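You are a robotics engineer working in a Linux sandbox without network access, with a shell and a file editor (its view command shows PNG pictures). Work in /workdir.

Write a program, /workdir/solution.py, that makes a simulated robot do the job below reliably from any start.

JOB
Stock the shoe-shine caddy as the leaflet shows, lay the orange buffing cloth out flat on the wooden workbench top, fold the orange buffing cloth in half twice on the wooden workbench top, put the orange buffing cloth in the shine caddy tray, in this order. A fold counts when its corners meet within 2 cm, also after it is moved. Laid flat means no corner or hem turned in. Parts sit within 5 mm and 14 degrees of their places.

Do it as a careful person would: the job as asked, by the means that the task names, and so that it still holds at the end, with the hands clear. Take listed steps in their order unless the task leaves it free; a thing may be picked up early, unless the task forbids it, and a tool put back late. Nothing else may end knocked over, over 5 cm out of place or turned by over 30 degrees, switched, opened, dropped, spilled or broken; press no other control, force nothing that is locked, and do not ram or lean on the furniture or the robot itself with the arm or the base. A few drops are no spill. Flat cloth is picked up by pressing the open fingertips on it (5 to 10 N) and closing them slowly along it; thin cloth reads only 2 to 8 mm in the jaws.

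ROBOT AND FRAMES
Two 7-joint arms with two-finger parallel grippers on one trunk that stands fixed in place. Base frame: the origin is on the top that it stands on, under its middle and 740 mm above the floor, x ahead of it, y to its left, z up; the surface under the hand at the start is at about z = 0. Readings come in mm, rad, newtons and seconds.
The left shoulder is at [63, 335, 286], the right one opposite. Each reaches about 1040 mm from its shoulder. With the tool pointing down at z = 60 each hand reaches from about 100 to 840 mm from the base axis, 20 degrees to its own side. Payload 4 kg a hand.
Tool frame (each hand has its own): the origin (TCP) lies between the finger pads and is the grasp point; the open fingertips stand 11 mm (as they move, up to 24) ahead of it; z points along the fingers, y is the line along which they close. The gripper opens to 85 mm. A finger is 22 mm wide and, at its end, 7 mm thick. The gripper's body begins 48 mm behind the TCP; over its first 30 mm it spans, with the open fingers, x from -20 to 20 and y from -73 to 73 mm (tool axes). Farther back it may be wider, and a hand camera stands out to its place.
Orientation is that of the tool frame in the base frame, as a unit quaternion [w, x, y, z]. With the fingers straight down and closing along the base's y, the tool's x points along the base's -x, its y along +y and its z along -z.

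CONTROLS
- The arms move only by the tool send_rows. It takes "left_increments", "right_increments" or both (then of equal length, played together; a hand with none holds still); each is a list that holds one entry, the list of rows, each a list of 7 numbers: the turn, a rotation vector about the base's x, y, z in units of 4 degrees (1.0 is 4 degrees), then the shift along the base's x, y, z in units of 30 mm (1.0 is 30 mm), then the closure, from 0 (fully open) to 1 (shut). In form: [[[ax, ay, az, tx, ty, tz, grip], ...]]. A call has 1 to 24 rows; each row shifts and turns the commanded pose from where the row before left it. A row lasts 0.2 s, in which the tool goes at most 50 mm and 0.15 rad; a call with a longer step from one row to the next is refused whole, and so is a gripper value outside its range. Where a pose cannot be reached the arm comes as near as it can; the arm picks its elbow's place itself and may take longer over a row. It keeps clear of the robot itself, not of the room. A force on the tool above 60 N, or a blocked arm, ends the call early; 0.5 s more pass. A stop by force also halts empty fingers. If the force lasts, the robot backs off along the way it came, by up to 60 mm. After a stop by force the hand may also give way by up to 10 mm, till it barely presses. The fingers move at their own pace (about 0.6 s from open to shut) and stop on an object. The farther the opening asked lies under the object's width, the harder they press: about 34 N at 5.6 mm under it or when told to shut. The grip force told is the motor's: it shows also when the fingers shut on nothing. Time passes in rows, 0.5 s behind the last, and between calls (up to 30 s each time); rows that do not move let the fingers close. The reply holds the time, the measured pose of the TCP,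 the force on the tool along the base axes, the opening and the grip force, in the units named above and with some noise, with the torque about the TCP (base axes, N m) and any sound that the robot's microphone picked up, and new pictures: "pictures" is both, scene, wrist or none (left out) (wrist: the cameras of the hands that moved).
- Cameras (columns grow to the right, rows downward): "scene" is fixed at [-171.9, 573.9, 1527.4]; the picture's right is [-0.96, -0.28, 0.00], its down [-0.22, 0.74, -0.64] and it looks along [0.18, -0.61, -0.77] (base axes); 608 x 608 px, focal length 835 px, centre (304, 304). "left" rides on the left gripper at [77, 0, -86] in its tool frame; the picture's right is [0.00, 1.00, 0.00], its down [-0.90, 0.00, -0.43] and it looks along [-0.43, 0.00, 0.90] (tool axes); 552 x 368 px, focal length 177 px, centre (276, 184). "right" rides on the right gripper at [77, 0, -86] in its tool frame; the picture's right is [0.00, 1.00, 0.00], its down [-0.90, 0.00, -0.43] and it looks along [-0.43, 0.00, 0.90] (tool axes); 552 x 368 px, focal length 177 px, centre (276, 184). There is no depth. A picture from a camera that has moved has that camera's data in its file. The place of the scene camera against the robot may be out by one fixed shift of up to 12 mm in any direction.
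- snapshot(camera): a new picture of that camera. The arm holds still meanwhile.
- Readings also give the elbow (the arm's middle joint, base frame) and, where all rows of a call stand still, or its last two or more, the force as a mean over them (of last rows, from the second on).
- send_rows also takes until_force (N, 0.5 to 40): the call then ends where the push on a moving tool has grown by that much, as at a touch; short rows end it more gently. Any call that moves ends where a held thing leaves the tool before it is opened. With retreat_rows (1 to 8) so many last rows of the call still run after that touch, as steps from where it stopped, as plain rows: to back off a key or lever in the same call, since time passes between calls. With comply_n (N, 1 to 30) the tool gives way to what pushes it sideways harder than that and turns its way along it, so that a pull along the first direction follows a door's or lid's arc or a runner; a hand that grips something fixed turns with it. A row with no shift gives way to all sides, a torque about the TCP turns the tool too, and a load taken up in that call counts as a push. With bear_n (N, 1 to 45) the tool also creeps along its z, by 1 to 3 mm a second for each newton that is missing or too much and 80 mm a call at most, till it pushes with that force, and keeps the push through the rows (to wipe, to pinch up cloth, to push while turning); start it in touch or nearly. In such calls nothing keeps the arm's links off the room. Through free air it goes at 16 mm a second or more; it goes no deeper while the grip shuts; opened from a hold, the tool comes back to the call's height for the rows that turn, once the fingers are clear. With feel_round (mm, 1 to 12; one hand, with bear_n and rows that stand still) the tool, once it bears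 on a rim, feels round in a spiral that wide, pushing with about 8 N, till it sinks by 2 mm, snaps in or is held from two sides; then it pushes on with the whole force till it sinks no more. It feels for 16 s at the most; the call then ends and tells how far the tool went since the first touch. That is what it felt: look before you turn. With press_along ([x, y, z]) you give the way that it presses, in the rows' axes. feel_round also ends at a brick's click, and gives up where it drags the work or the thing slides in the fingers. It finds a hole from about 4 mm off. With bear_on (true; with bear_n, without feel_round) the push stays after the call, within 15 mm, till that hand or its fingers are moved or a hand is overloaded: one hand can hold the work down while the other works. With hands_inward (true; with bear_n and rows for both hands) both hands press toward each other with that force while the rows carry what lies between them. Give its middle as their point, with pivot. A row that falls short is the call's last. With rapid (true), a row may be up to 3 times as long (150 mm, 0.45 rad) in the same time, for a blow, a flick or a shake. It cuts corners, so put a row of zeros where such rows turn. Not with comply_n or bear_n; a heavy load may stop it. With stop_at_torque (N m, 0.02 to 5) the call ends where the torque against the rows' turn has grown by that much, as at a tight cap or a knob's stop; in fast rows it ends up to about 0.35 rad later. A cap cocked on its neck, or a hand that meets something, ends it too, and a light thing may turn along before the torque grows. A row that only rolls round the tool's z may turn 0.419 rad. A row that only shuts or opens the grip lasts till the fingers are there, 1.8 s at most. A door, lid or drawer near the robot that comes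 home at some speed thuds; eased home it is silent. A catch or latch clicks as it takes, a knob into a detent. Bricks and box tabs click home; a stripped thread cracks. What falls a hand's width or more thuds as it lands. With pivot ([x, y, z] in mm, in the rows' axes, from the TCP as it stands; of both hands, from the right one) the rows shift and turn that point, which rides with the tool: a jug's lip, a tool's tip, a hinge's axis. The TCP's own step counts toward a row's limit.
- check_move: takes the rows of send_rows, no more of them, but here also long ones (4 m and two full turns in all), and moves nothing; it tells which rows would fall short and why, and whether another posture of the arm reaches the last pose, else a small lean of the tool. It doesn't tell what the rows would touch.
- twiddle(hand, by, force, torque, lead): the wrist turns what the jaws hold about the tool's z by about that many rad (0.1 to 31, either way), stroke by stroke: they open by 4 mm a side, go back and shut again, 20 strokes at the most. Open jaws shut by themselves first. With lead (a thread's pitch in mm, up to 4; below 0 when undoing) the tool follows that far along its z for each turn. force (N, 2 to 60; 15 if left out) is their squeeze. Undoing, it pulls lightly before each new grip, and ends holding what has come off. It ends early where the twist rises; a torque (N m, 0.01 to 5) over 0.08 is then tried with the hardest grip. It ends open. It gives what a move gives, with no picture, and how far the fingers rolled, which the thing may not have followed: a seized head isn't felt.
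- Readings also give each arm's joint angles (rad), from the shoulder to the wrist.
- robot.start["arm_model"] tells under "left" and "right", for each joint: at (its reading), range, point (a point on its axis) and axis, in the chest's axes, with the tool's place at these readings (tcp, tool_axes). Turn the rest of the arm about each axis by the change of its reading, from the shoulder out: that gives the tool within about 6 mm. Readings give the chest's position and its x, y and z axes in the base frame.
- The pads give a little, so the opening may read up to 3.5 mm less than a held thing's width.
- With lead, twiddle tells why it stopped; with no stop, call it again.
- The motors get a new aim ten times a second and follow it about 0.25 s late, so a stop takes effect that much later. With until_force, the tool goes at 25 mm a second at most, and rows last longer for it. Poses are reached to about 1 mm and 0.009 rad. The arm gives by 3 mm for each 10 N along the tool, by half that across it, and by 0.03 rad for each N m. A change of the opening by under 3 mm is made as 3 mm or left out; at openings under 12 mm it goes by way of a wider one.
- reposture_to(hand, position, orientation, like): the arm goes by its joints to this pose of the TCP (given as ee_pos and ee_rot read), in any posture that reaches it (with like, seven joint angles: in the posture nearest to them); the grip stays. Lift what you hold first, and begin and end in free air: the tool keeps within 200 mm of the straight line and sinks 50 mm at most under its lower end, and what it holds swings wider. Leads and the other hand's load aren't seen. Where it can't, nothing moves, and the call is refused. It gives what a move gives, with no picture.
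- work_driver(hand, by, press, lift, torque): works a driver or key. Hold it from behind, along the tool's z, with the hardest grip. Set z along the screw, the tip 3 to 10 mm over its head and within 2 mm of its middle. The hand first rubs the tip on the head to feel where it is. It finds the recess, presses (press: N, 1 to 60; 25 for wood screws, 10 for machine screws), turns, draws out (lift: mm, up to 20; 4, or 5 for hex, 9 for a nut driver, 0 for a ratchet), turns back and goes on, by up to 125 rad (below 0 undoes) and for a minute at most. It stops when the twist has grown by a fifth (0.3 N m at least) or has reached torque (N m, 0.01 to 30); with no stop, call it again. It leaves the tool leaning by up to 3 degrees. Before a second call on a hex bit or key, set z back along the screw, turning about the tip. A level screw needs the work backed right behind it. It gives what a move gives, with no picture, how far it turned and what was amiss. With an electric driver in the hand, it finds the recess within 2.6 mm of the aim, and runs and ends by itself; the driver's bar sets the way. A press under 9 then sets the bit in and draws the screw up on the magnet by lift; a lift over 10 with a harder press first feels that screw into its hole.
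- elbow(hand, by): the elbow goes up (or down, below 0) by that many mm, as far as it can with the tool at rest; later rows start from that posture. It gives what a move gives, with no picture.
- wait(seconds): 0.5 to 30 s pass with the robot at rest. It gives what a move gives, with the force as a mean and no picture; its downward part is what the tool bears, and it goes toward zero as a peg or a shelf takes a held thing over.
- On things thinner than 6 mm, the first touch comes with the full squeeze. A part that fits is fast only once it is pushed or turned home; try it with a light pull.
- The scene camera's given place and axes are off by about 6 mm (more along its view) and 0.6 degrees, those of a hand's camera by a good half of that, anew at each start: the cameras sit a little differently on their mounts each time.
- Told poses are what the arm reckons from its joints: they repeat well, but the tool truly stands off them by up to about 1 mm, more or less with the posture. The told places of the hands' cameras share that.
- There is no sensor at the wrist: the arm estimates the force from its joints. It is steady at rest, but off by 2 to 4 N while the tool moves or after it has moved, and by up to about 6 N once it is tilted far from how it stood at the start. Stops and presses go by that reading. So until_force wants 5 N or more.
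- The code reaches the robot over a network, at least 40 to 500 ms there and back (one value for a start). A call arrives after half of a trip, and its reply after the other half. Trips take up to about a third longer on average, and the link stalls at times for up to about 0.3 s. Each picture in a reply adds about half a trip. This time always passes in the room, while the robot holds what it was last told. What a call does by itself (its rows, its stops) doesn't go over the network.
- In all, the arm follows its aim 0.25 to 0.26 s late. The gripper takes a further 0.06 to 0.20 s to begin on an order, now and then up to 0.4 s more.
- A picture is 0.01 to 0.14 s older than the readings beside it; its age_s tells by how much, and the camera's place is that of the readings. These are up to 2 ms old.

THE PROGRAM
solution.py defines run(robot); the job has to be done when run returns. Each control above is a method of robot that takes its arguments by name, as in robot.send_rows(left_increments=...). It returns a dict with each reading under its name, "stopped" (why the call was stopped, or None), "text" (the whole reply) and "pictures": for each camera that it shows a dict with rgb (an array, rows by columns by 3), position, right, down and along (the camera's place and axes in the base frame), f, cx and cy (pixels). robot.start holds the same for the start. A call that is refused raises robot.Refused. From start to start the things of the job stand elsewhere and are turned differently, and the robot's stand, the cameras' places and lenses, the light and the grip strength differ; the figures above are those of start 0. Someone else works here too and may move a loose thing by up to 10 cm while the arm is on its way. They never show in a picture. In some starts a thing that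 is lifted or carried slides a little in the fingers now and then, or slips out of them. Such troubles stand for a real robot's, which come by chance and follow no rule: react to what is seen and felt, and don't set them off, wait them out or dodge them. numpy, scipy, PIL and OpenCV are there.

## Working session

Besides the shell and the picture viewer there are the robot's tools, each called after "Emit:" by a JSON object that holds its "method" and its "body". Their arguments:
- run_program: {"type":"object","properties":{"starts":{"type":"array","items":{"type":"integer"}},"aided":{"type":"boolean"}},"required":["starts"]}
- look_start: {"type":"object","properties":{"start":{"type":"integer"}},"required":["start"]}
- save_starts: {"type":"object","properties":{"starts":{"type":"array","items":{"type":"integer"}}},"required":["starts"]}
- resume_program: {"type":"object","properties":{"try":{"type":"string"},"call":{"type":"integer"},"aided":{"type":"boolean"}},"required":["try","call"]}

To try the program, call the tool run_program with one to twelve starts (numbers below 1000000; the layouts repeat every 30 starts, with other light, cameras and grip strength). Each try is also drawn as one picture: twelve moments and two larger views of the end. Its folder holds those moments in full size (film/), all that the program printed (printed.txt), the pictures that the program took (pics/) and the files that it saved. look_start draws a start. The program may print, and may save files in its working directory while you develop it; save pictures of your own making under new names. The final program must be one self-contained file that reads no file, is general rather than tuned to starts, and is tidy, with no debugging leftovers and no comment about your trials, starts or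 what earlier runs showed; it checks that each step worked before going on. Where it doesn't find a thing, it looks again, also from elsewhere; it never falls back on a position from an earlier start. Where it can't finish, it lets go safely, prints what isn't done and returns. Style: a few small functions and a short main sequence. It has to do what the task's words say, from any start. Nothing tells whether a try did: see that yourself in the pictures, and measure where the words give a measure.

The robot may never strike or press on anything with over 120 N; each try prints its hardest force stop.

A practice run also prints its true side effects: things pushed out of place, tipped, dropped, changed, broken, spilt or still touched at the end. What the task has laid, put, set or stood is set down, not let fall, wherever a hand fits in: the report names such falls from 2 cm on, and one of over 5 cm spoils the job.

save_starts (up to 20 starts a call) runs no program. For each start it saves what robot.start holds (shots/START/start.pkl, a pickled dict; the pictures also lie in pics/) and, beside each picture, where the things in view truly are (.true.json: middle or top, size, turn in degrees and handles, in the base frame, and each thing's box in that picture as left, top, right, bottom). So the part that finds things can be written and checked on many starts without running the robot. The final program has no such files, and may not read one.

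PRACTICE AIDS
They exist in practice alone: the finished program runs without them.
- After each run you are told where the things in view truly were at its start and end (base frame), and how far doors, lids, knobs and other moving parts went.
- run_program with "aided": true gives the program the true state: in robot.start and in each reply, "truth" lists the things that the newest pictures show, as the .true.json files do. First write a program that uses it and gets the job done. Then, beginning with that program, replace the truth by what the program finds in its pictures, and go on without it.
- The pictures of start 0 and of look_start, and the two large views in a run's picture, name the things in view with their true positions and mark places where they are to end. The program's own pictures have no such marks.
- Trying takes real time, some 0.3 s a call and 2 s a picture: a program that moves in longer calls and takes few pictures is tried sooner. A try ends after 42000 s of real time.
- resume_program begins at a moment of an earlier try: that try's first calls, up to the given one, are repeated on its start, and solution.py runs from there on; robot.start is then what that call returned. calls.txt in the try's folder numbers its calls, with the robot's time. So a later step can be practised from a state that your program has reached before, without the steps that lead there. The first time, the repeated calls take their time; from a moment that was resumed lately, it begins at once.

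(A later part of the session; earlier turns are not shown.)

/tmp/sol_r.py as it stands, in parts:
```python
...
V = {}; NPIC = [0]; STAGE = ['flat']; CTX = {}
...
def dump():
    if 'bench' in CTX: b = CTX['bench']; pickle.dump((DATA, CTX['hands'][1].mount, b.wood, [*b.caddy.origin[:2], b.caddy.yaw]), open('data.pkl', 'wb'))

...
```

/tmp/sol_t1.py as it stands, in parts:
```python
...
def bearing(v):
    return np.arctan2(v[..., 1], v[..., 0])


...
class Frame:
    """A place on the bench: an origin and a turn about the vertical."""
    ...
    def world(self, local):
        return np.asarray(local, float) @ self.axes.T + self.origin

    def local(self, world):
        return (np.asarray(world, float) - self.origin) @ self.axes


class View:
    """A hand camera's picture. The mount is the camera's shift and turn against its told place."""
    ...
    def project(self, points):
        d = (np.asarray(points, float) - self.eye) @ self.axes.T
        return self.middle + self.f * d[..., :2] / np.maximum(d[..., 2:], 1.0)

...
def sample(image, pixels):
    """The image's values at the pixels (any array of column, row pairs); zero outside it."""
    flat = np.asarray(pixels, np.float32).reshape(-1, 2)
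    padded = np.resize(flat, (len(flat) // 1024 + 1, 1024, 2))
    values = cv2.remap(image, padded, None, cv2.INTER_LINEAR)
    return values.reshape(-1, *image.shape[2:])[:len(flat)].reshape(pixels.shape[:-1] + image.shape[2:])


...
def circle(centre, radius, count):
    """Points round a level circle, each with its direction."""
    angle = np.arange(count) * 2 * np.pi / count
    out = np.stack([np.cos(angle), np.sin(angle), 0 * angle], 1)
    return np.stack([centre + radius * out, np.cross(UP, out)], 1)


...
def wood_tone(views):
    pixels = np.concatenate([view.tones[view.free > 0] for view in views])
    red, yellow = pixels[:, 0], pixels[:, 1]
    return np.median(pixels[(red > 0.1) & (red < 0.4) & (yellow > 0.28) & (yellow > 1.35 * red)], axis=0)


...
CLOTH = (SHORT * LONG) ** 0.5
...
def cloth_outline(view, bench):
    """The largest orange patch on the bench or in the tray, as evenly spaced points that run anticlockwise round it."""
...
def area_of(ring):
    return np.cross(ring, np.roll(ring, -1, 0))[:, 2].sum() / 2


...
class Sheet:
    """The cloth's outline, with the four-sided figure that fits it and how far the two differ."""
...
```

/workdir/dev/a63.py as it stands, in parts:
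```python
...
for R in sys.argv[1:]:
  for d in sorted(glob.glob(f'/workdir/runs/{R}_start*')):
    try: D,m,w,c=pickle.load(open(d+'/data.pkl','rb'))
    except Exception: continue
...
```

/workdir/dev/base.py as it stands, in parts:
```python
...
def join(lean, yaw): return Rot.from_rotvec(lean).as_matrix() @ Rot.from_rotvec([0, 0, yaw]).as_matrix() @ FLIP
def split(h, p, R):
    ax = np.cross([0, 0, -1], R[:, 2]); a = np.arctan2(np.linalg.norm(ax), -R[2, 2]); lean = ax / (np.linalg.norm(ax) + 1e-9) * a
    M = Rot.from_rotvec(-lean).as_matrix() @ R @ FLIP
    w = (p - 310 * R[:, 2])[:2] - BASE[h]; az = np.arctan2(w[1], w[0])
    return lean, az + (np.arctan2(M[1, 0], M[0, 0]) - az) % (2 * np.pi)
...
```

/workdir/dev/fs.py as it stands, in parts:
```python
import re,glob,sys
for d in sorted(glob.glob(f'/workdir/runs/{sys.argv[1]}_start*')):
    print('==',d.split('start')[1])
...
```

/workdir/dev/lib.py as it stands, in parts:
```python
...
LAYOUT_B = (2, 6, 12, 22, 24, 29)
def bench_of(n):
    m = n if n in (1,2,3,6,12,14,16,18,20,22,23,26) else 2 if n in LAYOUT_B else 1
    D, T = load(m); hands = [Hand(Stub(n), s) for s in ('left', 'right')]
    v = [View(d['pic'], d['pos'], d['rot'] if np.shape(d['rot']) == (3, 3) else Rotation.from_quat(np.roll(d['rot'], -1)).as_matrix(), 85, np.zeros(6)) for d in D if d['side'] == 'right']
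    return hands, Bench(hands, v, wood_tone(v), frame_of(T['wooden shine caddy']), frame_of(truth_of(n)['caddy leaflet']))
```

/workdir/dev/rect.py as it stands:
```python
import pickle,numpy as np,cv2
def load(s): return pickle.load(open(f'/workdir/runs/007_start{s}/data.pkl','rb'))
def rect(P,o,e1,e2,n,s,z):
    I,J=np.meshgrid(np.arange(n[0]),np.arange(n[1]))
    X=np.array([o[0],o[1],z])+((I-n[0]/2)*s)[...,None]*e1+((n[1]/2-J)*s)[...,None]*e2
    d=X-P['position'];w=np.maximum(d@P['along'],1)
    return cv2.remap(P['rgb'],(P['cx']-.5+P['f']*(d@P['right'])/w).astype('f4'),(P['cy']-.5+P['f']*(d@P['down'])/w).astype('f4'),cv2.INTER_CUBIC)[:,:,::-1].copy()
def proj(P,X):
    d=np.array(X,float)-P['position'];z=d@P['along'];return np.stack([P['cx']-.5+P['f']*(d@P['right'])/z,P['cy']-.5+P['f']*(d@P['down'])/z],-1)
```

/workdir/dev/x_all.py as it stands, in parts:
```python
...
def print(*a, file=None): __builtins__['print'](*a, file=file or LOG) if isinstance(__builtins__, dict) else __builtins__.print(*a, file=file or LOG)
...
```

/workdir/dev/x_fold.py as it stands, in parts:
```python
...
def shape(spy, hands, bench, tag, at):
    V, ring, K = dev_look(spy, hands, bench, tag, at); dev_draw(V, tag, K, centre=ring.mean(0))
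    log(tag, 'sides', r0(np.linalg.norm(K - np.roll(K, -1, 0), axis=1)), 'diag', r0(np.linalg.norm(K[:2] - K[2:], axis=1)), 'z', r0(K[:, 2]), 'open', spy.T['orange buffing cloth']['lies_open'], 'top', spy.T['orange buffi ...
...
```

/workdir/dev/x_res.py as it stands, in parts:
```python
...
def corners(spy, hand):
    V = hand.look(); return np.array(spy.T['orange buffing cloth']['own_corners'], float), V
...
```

```bash
cd /workdir
python3 - <<'E'
import numpy as np
from itertools import combinations
K={64:[[257.0, -618.0, 19.0], [256.0, -617.0, 21.0], [262.0, -608.0, 21.0], [258.0, -609.0, 24.0]],65:[[262.0, -453.0, 23.0], [261.0, -456.0, 25.0], [257.0, -454.0, 25.0], [250.0, -462.0, 28.0]],66:[[435.0, -420.0, 21.0], [437.0, -422.0, 25.0], [437.0, -423.0, 31.0], [436.0, -419.0, 20.0]],67:[[262.0, -458.0, 28.0], [264.0, -459.0, 21.0], [265.0, -458.0, 19.0], [259.0, -460.0, 29.0]],68:[[257.0, -461.0, 24.0], [256.0, -472.0, 36.0], [255.0, -452.0, 22.0], [256.0, -455.0, 23.0]],70:[[261.0, -456.0, 20.0], [253.0, -456.0, 21.0], [257.0, -461.0, 40.0], [263.0, -461.0, 19.0]],71:[[252.0, -610.0, 24.0], [252.0, -617.0, 19.0], [256.0, -612.0, 19.0], [258.0, -612.0, 20.0]],73:[[256.0, -615.0, 35.0], [247.0, -618.0, 32.0], [248.0, -615.0, 33.0], [242.0, -611.0, 19.0]],74:[[261.0, -454.0, 24.0], [255.0, -459.0, 27.0], [255.0, -453.0, 19.0], [260.0, -455.0, 22.0]]}
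for s,k in K.items():
    k=np.array(k); print(s,[round(max(np.linalg.norm((a-b)[:n]) for a,b in combinations(k,2)),1) for n in (2,3)])
E
ls runs/060_start69 runs/060_start69/pics | head -24; ls runs/060_start69/pics | wc -l; cat runs/060_start69/pics/$(ls runs/060_start69/pics | grep json | tail -5 | head -1); sed -n 600,640p runs/060_start69/calls.txt | tr '\n' ';'
```

```text
64 [np.float64(11.2), np.float64(11.4)]
65 [np.float64(15.0), np.float64(15.8)]
66 [np.float64(4.1), np.float64(11.7)]
67 [np.float64(6.3), np.float64(11.8)]
68 [np.float64(20.0), np.float64(24.4)]
70 [np.float64(11.2), np.float64(21.8)]
71 [np.float64(7.8), np.float64(8.6)]
73 [np.float64(14.6), np.float64(21.6)]
74 [np.float64(7.8), np.float64(10.0)]
runs/060_start69:
calls.txt
film
film.png
pics
printed.txt
solution.py

runs/060_start69/pics:
000_left.json
000_left.png
000_right.json
000_right.png
000_scene.json
000_scene.png
007_right.json
007_right.png
013_right.json
013_right.png
017_right.json
017_right.png
023_right.json
023_right.png
027_right.json
388
{"position": [495.7, -179.7, 525.2], "right": [0.3294, -0.9442, -0.0018], "down": [-0.8522, -0.2981, 0.4298], "along": [-0.4063, -0.14, -0.9029], "f": 176.6, "cx": 276.0, "cy": 184.0, "age_s": 0.035}600 1484.1 s reposture_to;601 1487.3 s reposture_to;602 1487.5 s check_move;603 1490.2 s send_rows;604 1491.7 s send_rows;605 1499.2 s send_rows;606 1500.8 s send_rows;607 1507.0 s send_rows;608 1508.0 s elbow;609 1509.9 s send_rows;610 1511.8 s send_rows;611 1517.3 s send_rows;612 1519.6 s send_rows;613 1520.5 s send_rows;614 1521.9 s send_rows;615 1525.9 s send_rows;616 1527.1 s send_rows;617 1529.3 s send_rows;618 1530.6 s send_rows;619 1532.8 s send_rows;620 1535.8 s reposture_to;621 1538.9 s reposture_to;622 1539.0 s snapshot;623 1547.7 s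 reposture_to;624 1550.5 s reposture_to;625 1551.0 s check_move;626 1553.6 s send_rows;627 1555.1 s send_rows;628 1557.8 s send_rows;629 1559.0 s send_rows;630 1565.1 s send_rows;631 1566.1 s elbow;632 1569.2 s send_rows;633 1571.1 s send_rows;634 1576.6 s send_rows;635 1578.8 s send_rows;636 1579.7 s send_rows;637 1581.2 s send_rows;638 1599.8 s send_rows;639 1600.9 s send_rows;640 1603.3 s send_rows;
```

```bash
cd /workdir/dev; cat > un.py <<'E'
# un.py RUN : sheets from the pictures of an un-aided run
from lib import *
for d in sorted(glob.glob(f'/workdir/runs/{sys.argv[1]}_start*')):
    n=int(d.split('start')[1]); hands,b=bench_of(2 if n%30 in LAYOUT_B else 1)
    calls=[l.split() for l in open(d+'/calls.txt') if l[0].isdigit()]; T={int(c[0]):(float(c[1]),c[3]) for c in calls}
    snaps=[k for k in sorted(T) if T[k][1]=='snapshot']; files=sorted([f for f in glob.glob(d+'/pics/*_right.json') if '/000_' not in f],key=lambda f:int(f.split('/')[-1].split('_')[0]))
    out=[]; V=[]
    for k,f in zip(snaps,files):
        p={a:np.array(v) if isinstance(v,list) else v for a,v in json.load(open(f)).items()}; p['rgb']=cv2.imread(f[:-4]+'png')[:,:,::-1].copy()
        rot=np.array([p['right'],p['down'],p['along']]).T@np.array([[0,1,0],[-.903,0,-.43],[-.43,0,.903]]); pos=p['position']-rot@[77,0,-86]
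        if len(V)<3: V.append(View(p,pos,rot,85,np.zeros(6))); b.wood=wood_tone(V); continue
        if T[k-1][1]!='reposture_to' and abs(p['position'][2]-525)>6: continue
        v=View(p,pos,rot,36,np.zeros(6)); ring=cloth_outline(v,b)
        if ring is None: continue
        S=Sheet(ring); N=260; s=1.7 if p['position'][2]>450 else 1.1
        I,J=np.meshgrid(np.arange(N),np.arange(N)); X=np.stack([(I-N/2)*s,(N/2-J)*s,I*0],-1)@b.caddy.axes.T+S.middle
        out.append(dict(call=k,t=T[k][0],ring=ring,h=p['position'][2],file=f,im=sample(p['rgb'],v.project(X))[:,:,::-1].copy(),kinds=''.join(T[j][1][0] for j in range(([0]+snaps)[snaps.index(k)]+1,k))))
    pickle.dump(out,open(f'/tmp/un_{sys.argv[1]}_{n}.pkl','wb'))
    print(n,len(out),' '.join((f'[{i}]' if i%10==0 else '')+str(round(100*area_of(e['ring'])/CLOTH**2)) for i,e in enumerate(out)))
E
cat > ug.py <<'E'
# ug.py out cols scale RUN:start:first:last
from lib import *
ims=[]; cols=int(sys.argv[2]); sc=float(sys.argv[3])
for a in sys.argv[4:]:
    R,n,i0,i1=a.split(':'); D=pickle.load(open(f'/tmp/un_{R}_{n}.pkl','rb'))
    for i in range(int(i0),min(int(i1)+1,len(D))):
        im=cv2.resize(D[i]['im'],None,fx=sc,fy=sc,interpolation=cv2.INTER_AREA if sc<1 else cv2.INTER_CUBIC)
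        cv2.putText(im,f"{i}:{round(100*area_of(D[i]['ring'])/CLOTH**2)}",(2,im.shape[0]-4),0,.45,(255,255,255),1); ims.append(im)
ims+=[ims[0]*0]*(-len(ims)%cols); cv2.imwrite(sys.argv[1],np.vstack([np.hstack(ims[i:i+cols]) for i in range(0,len(ims),cols)]))
E
python3 un.py 060; python3 ug.py /tmp/g69.png 11 0.68 060:69:0:65
```

```text
63 149 [0]20 32 45 45 61 61 66 65 90 97 [10]96 87 88 87 88 93 94 94 79 82 [20]82 82 83 83 83 90 96 97 97 91 [30]95 94 91 95 95 80 87 87 83 87 [40]87 95 97 98 98 91 96 97 93 96 [50]97 49 47 41 40 40 34 27 27 27 [60]39 56 57 69 72 79 22 30 73 85 [70]86 89 91 93 93 93 95 96 82 94 [80]95 96 96 43 43 47 47 51 51 30 [90]49 49 50 50 49 49 49 49 32 38 [100]39 79 73 87 95 95 91 94 94 91 [110]96 96 80 87 87 88 88 88 89 88 [120]86 97 97 98 98 99 50 50 50 47 [130]47 47 47 47 47 49 49 52 52 54 [140]52 52 50 50 51 42 60 59 57
64 18 [0]22 31 53 52 68 68 71 71 90 95 [10]95 49 48 47 24 25 24 24
65 105 [0]18 17 22 29 27 26 33 40 41 39 [10]38 41 41 85 87 91 93 92 93 93 [20]93 92 93 92 87 90 90 88 90 89 [30]70 70 83 87 86 87 87 87 83 92 [40]92 88 92 92 90 92 92 92 92 92 [50]95 47 47 46 24 24 24 11 15 20 [60]20 25 25 28 18 19 28 29 29 47 [70]47 48 48 67 76 82 88 92 93 93 [80]48 47 45 15 14 14 25 25 27 25 [90]32 58 58 59 77 86 94 94 48 48 [100]47 23 23 23 22
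66 18 [0]20 19 18 35 68 67 66 75 76 91 [10]96 49 48 24 24 24 24 23
67 41 [0]16 27 27 51 76 75 73 65 82 83 [10]83 88 92 95 95 49 49 47 24 25 [20]24 22 26 21 37 43 42 63 63 89 [30]92 95 96 98 50 50 45 24 25 24 [40]23
68 24 [0]17 25 25 33 45 44 64 64 84 86 [10]86 79 80 80 89 91 93 47 47 46 [20]24 24 24 23
69 133 [0]20 38 58 32 34 34 34 49 41 79 [10]81 84 84 82 83 80 87 86 70 70 [20]78 73 75 80 83 83 80 84 83 77 [30]81 83 83 79 81 82 81 76 81 80 [40]73 77 84 83 81 83 83 72 22 38 [50]48 48 79 84 83 89 89 82 86 91 [60]91 85 93 94 93 87 94 94 62 75 [70]86 89 93 95 96 89 90 86 93 95 [80]95 88 90 89 82 95 94 36 36 35 [90]26 32 79 94 90 94 94 94 95 94 [100]93 34 42 42 53 54 31 23 23 31 [110]30 32 31 32 40 39 76 78 84 84 [120]89 89 77 79 80 82 83 83 84 84 [130]83 85 85
70 72 [0]17 17 29 39 38 68 66 31 31 58 [10]57 70 73 81 84 89 90 30 31 40 [20]41 82 90 91 88 91 91 85 85 74 [30]73 73 75 75 76 76 76 77 77 78 [40]78 79 78 87 93 94 94 85 87 88 [50]88 88 87 87 88 90 91 92 92 92 [60]92 88 89 92 91 47 47 43 24 24 [70]23 23
71 36 [0]17 17 21 22 32 37 37 91 91 93 [10]47 47 44 25 25 25 34 35 36 41 [20]41 48 48 54 54 90 90 92 93 48 [30]47 44 23 24 23 22
72 123 [0]21 18 53 47 79 79 79 82 75 85 [10]88 89 88 88 88 82 82 85 83 89 [20]89 90 90 89 90 81 84 86 91 90 [30]90 90 90 90 81 87 87 88 88 87 [40]88 86 89 90 90 91 90 89 90 89 [50]83 86 89 90 91 91 91 90 81 85 [60]87 87 87 88 87 88 87 80 28 27 [70]31 54 54 92 94 96 98 100 99 100 [80]100 99 100 89 92 93 88 89 90 90 [90]86 88 88 95 97 97 82 84 84 83 [100]85 87 89 94 97 96 95 96 98 100 [110]99 100 100 98 99 94 96 97 96 98 [120]98 99 96
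73 50 [0]18 18 34 34 47 47 71 75 75 91 [10]92 95 95 95 96 82 87 89 88 88 [20]83 21 21 20 20 30 50 50 30 30 [30]33 33 75 82 87 87 87 88 91 93 [40]94 95 95 49 48 47 24 25 24 23
74 18 [0]20 27 22 36 52 51 90 92 96 96 [10]97 49 49 48 24 25 24 23
```

View /tmp/g69.png

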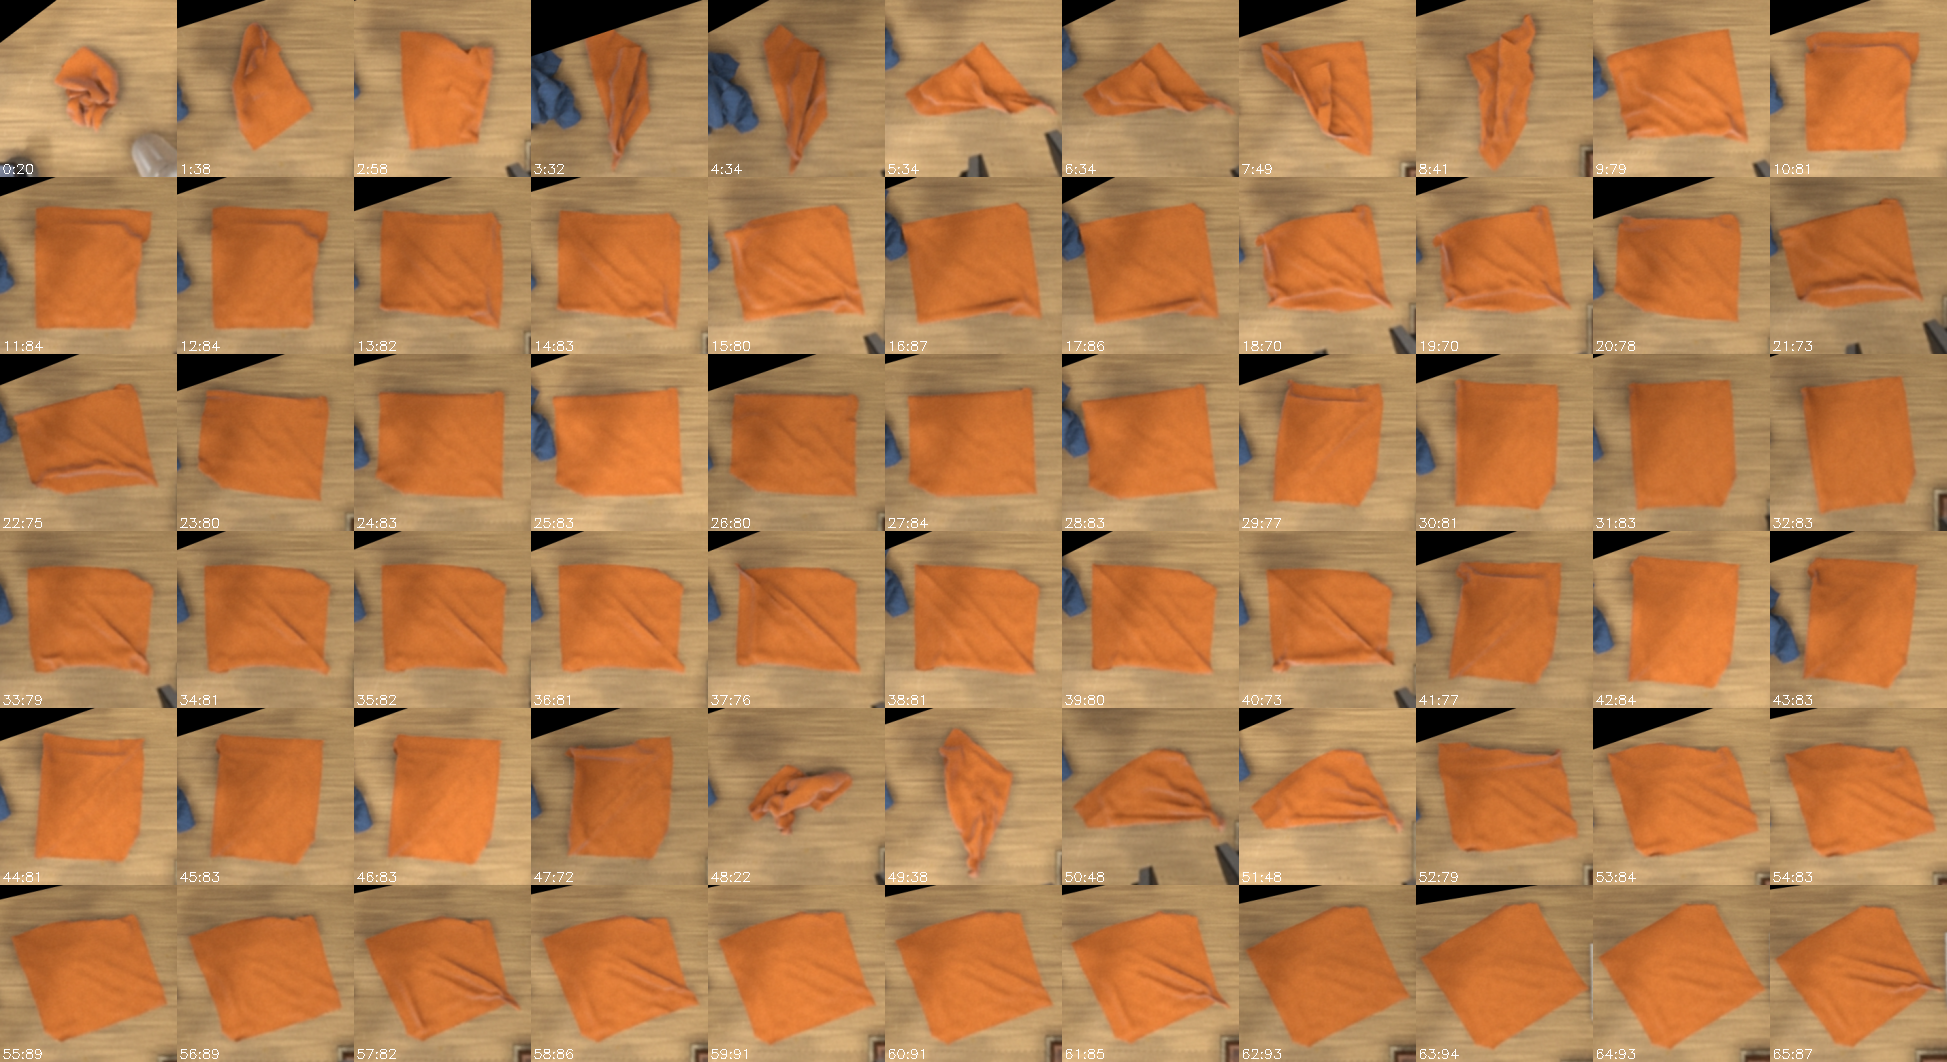

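```bash
cd /workdir/dev; python3 ug.py /tmp/g69b.png 12 0.6 060:69:66:132;  python3 ug.py /tmp/g72.png 14 0.53 060:72:4:122
```

```text
(no output)
```

View /tmp/g69b.png

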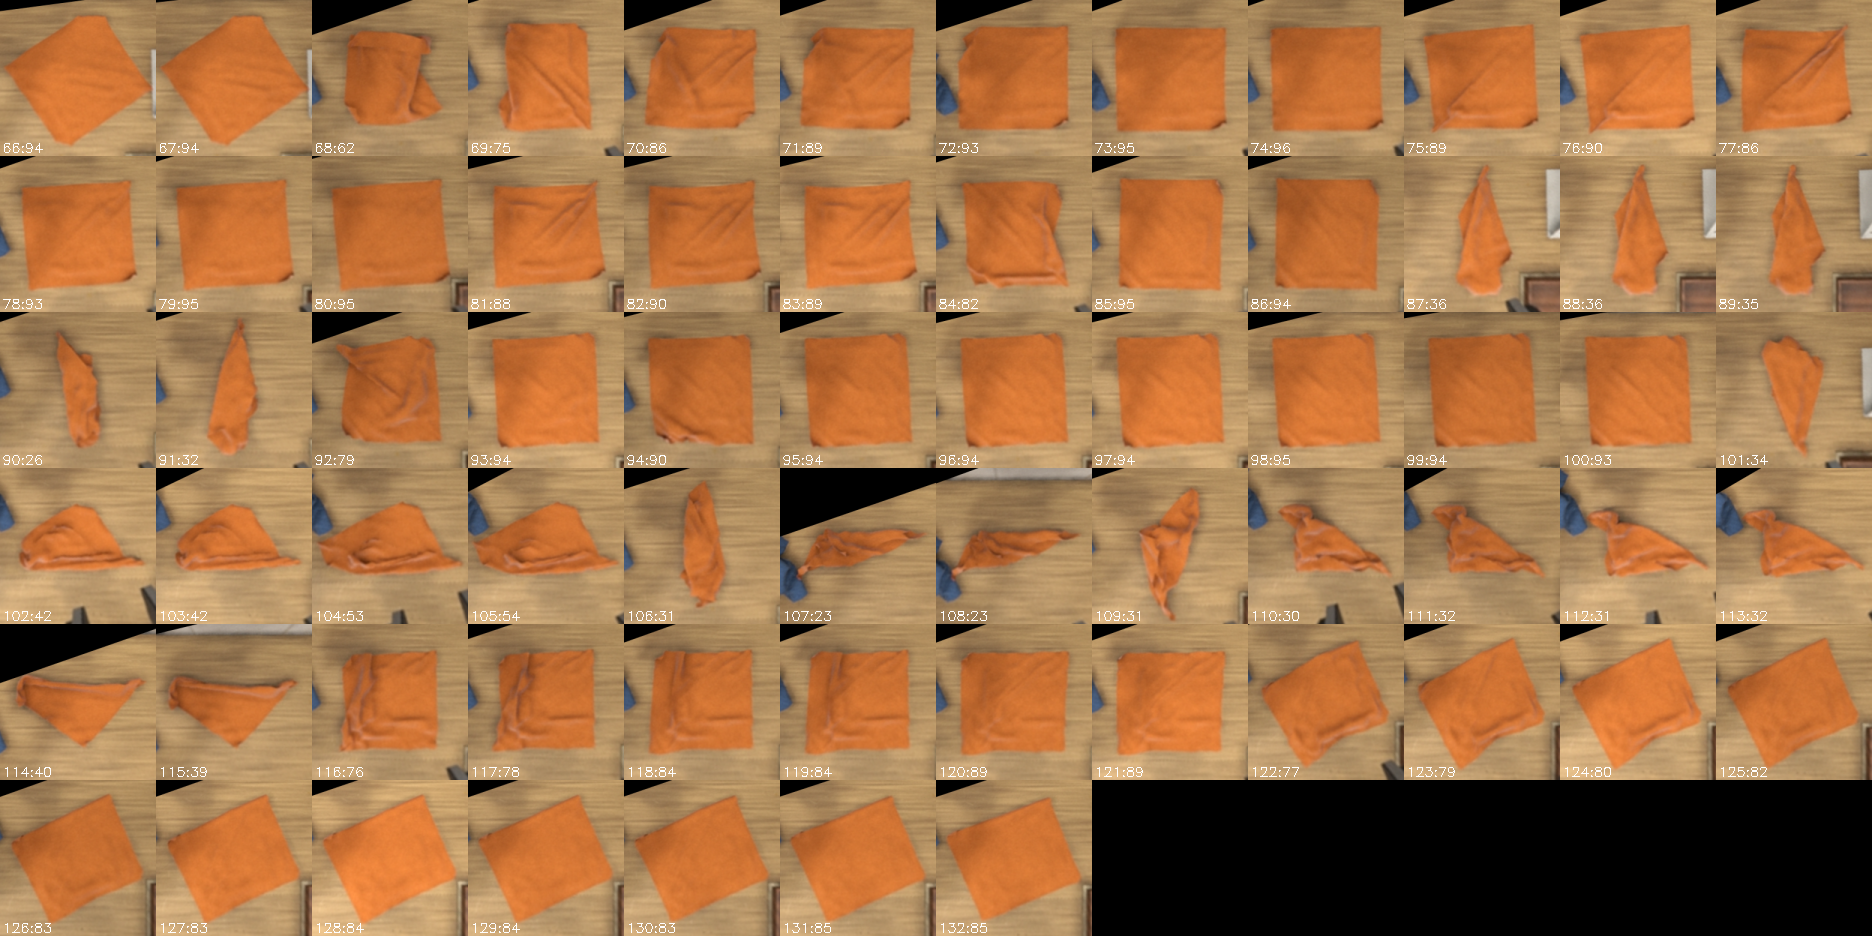

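View /tmp/g72.png

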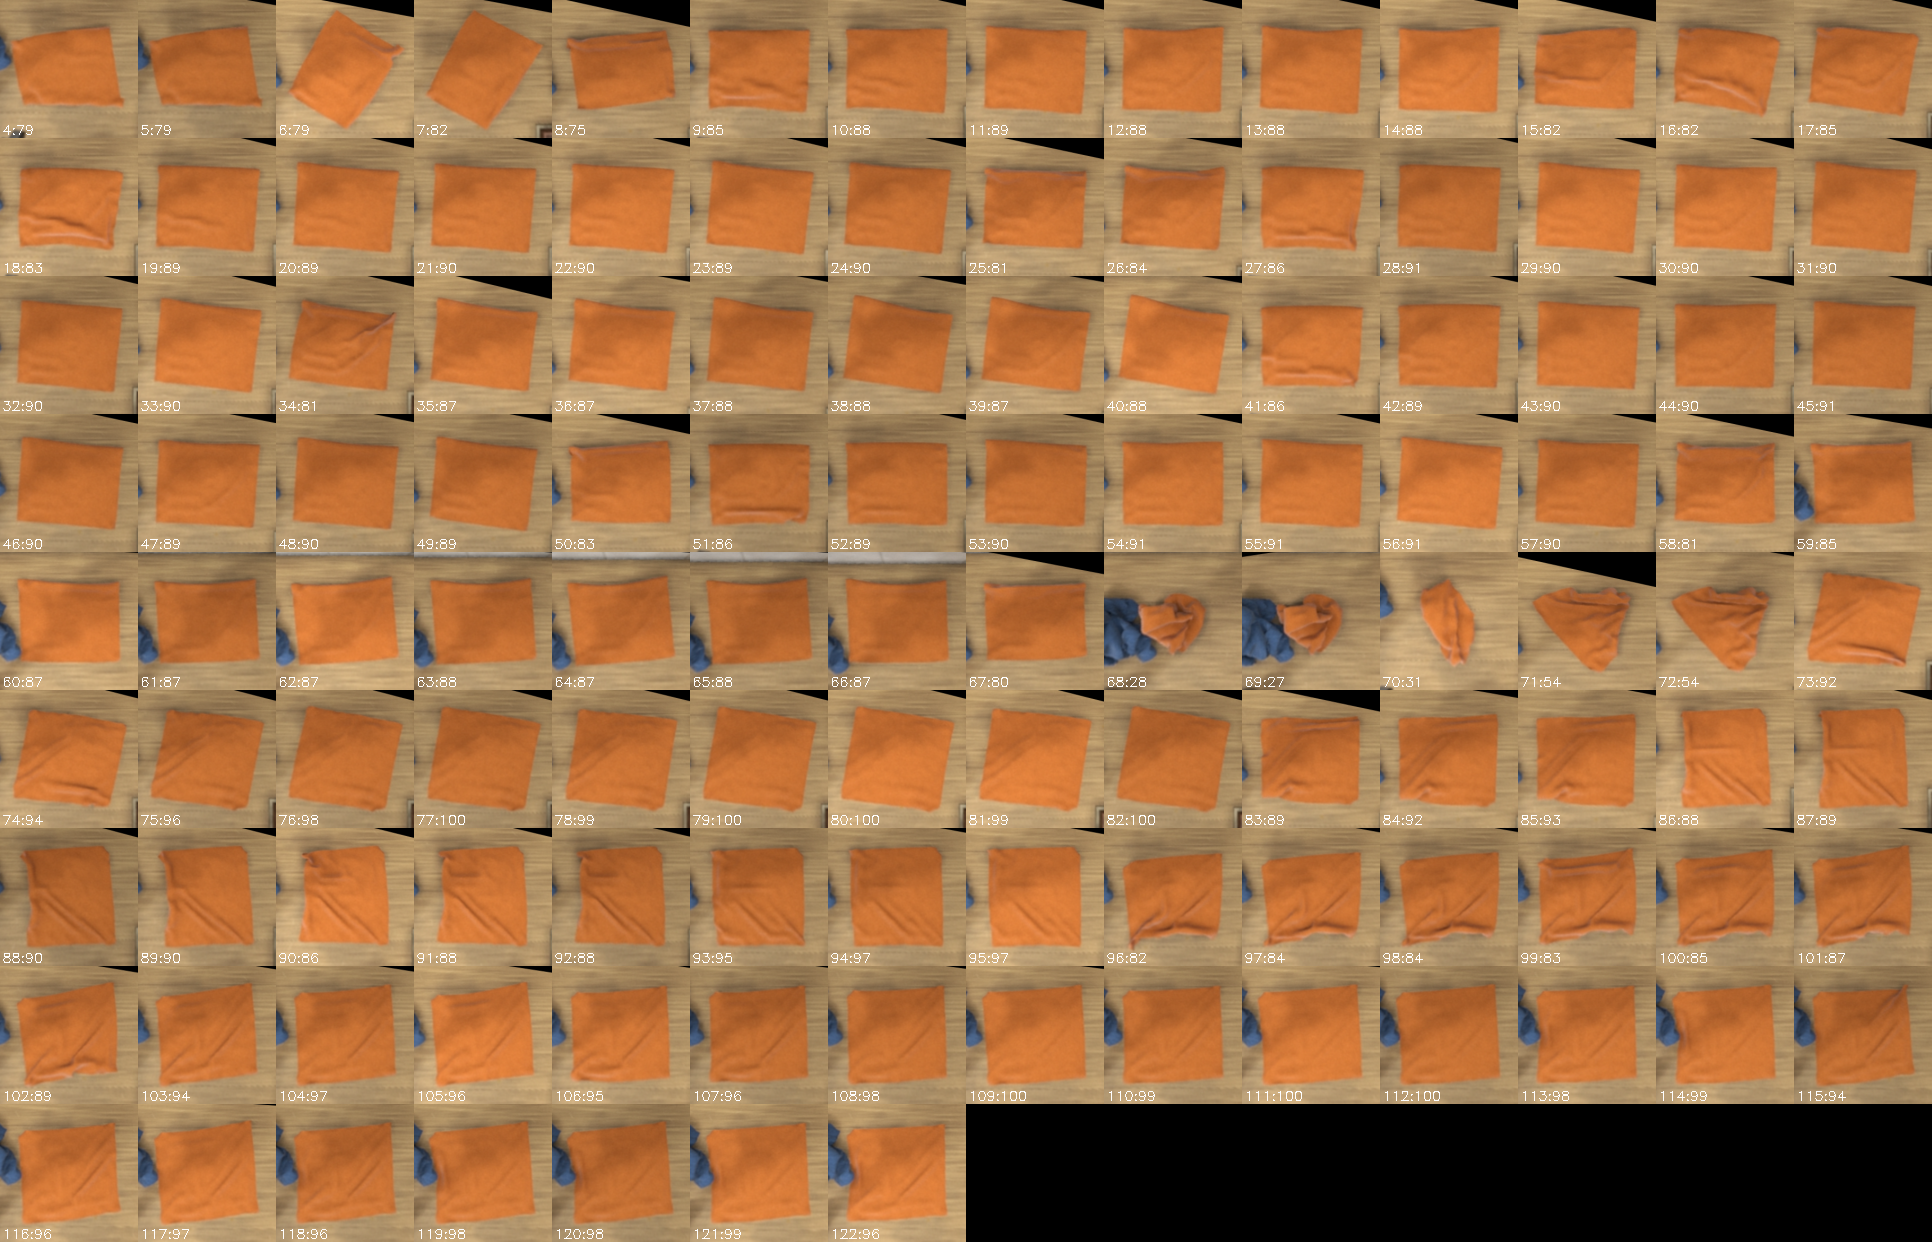

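```bash
cd /workdir/dev; cat > a64.py <<'E'
from lib import *
ims=[]
for R in sys.argv[1:]:
  for d in sorted(glob.glob(f'/workdir/runs/{R}_start*')):
    try: D,m,w,c=pickle.load(open(d+'/data.pkl','rb'))
    except Exception: continue
    for i,e in enumerate(D):
        if e['tag']=='wipe2':
            p=[x for x in D[:i] if x['tag']=='flat'][-1]; n=[x for x in D[i:] if x['tag']=='flat']
            if not n: continue
            S,N=Sheet(p['ring']),Sheet(n[0]['ring']); k=np.linalg.norm(S.corners-e['corner'],axis=1).argmin(); kn=np.linalg.norm(N.corners-e['corner'],axis=1).argmin()
            j=np.linalg.norm(e['K']-e['corner'],axis=1).argmin()
            a,b=np.linalg.norm((D[i-1]['K'][j]-S.corners[k])[:2]),np.linalg.norm((n[0]['K'][j]-N.corners[kn])[:2])
            if N.blunt[kn]>10 and p['how']!='w' and N.share>.88:
                pic,pos,rot,gap=e['views'][0]; v=View(pic,pos,rot,gap,m); F=Frame(*N.corners[kn][:2],bearing(N.middle-N.corners[kn])-np.pi/4)
                I,J=np.meshgrid(np.arange(230),np.arange(230)); X=F.world(np.stack([I/2.5-12,80-J/2.5,0*I+3],-1)); im=sample(pic['rgb'],v.project(X))[:,:,::-1].astype(float)
                g=np.median(im[60:150,80:170],axis=(0,1)); im=np.clip((im-g)*2.2+[60,120,200],0,255).astype(np.uint8)
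                K=e['K'][j]; q=F.local(v.eye+(K-v.eye)*(v.eye[2]-3)/(v.eye[2]-K[2])); cv2.circle(im,(int((q[0]+12)*2.5),int((80-q[1])*2.5)),2,(255,0,0),-1)
                cv2.putText(im,f"{R[1:]}/{d.split('start')[1]} t{e['t']:.0f} c{j} {p['how']}",(2,12),0,.45,(255,255,255),1)
                cv2.putText(im,f"{a:.0f}z{D[i-1]['K'][j,2]:.0f}>{b:.0f}z{e['K'][j,2]:.0f} b{N.blunt[kn]:.0f}",(2,28),0,.45,(255,255,255),1); ims.append(im)
print(len(ims)); cols=8; ims=ims[:40]
ims+=[ims[0]*0]*(-len(ims)%cols); cv2.imwrite('/tmp/w.png',np.vstack([np.hstack(ims[i:i+cols]) for i in range(0,len(ims),cols)]))
E
python3 a64.py 058 057
```

```text
36
```

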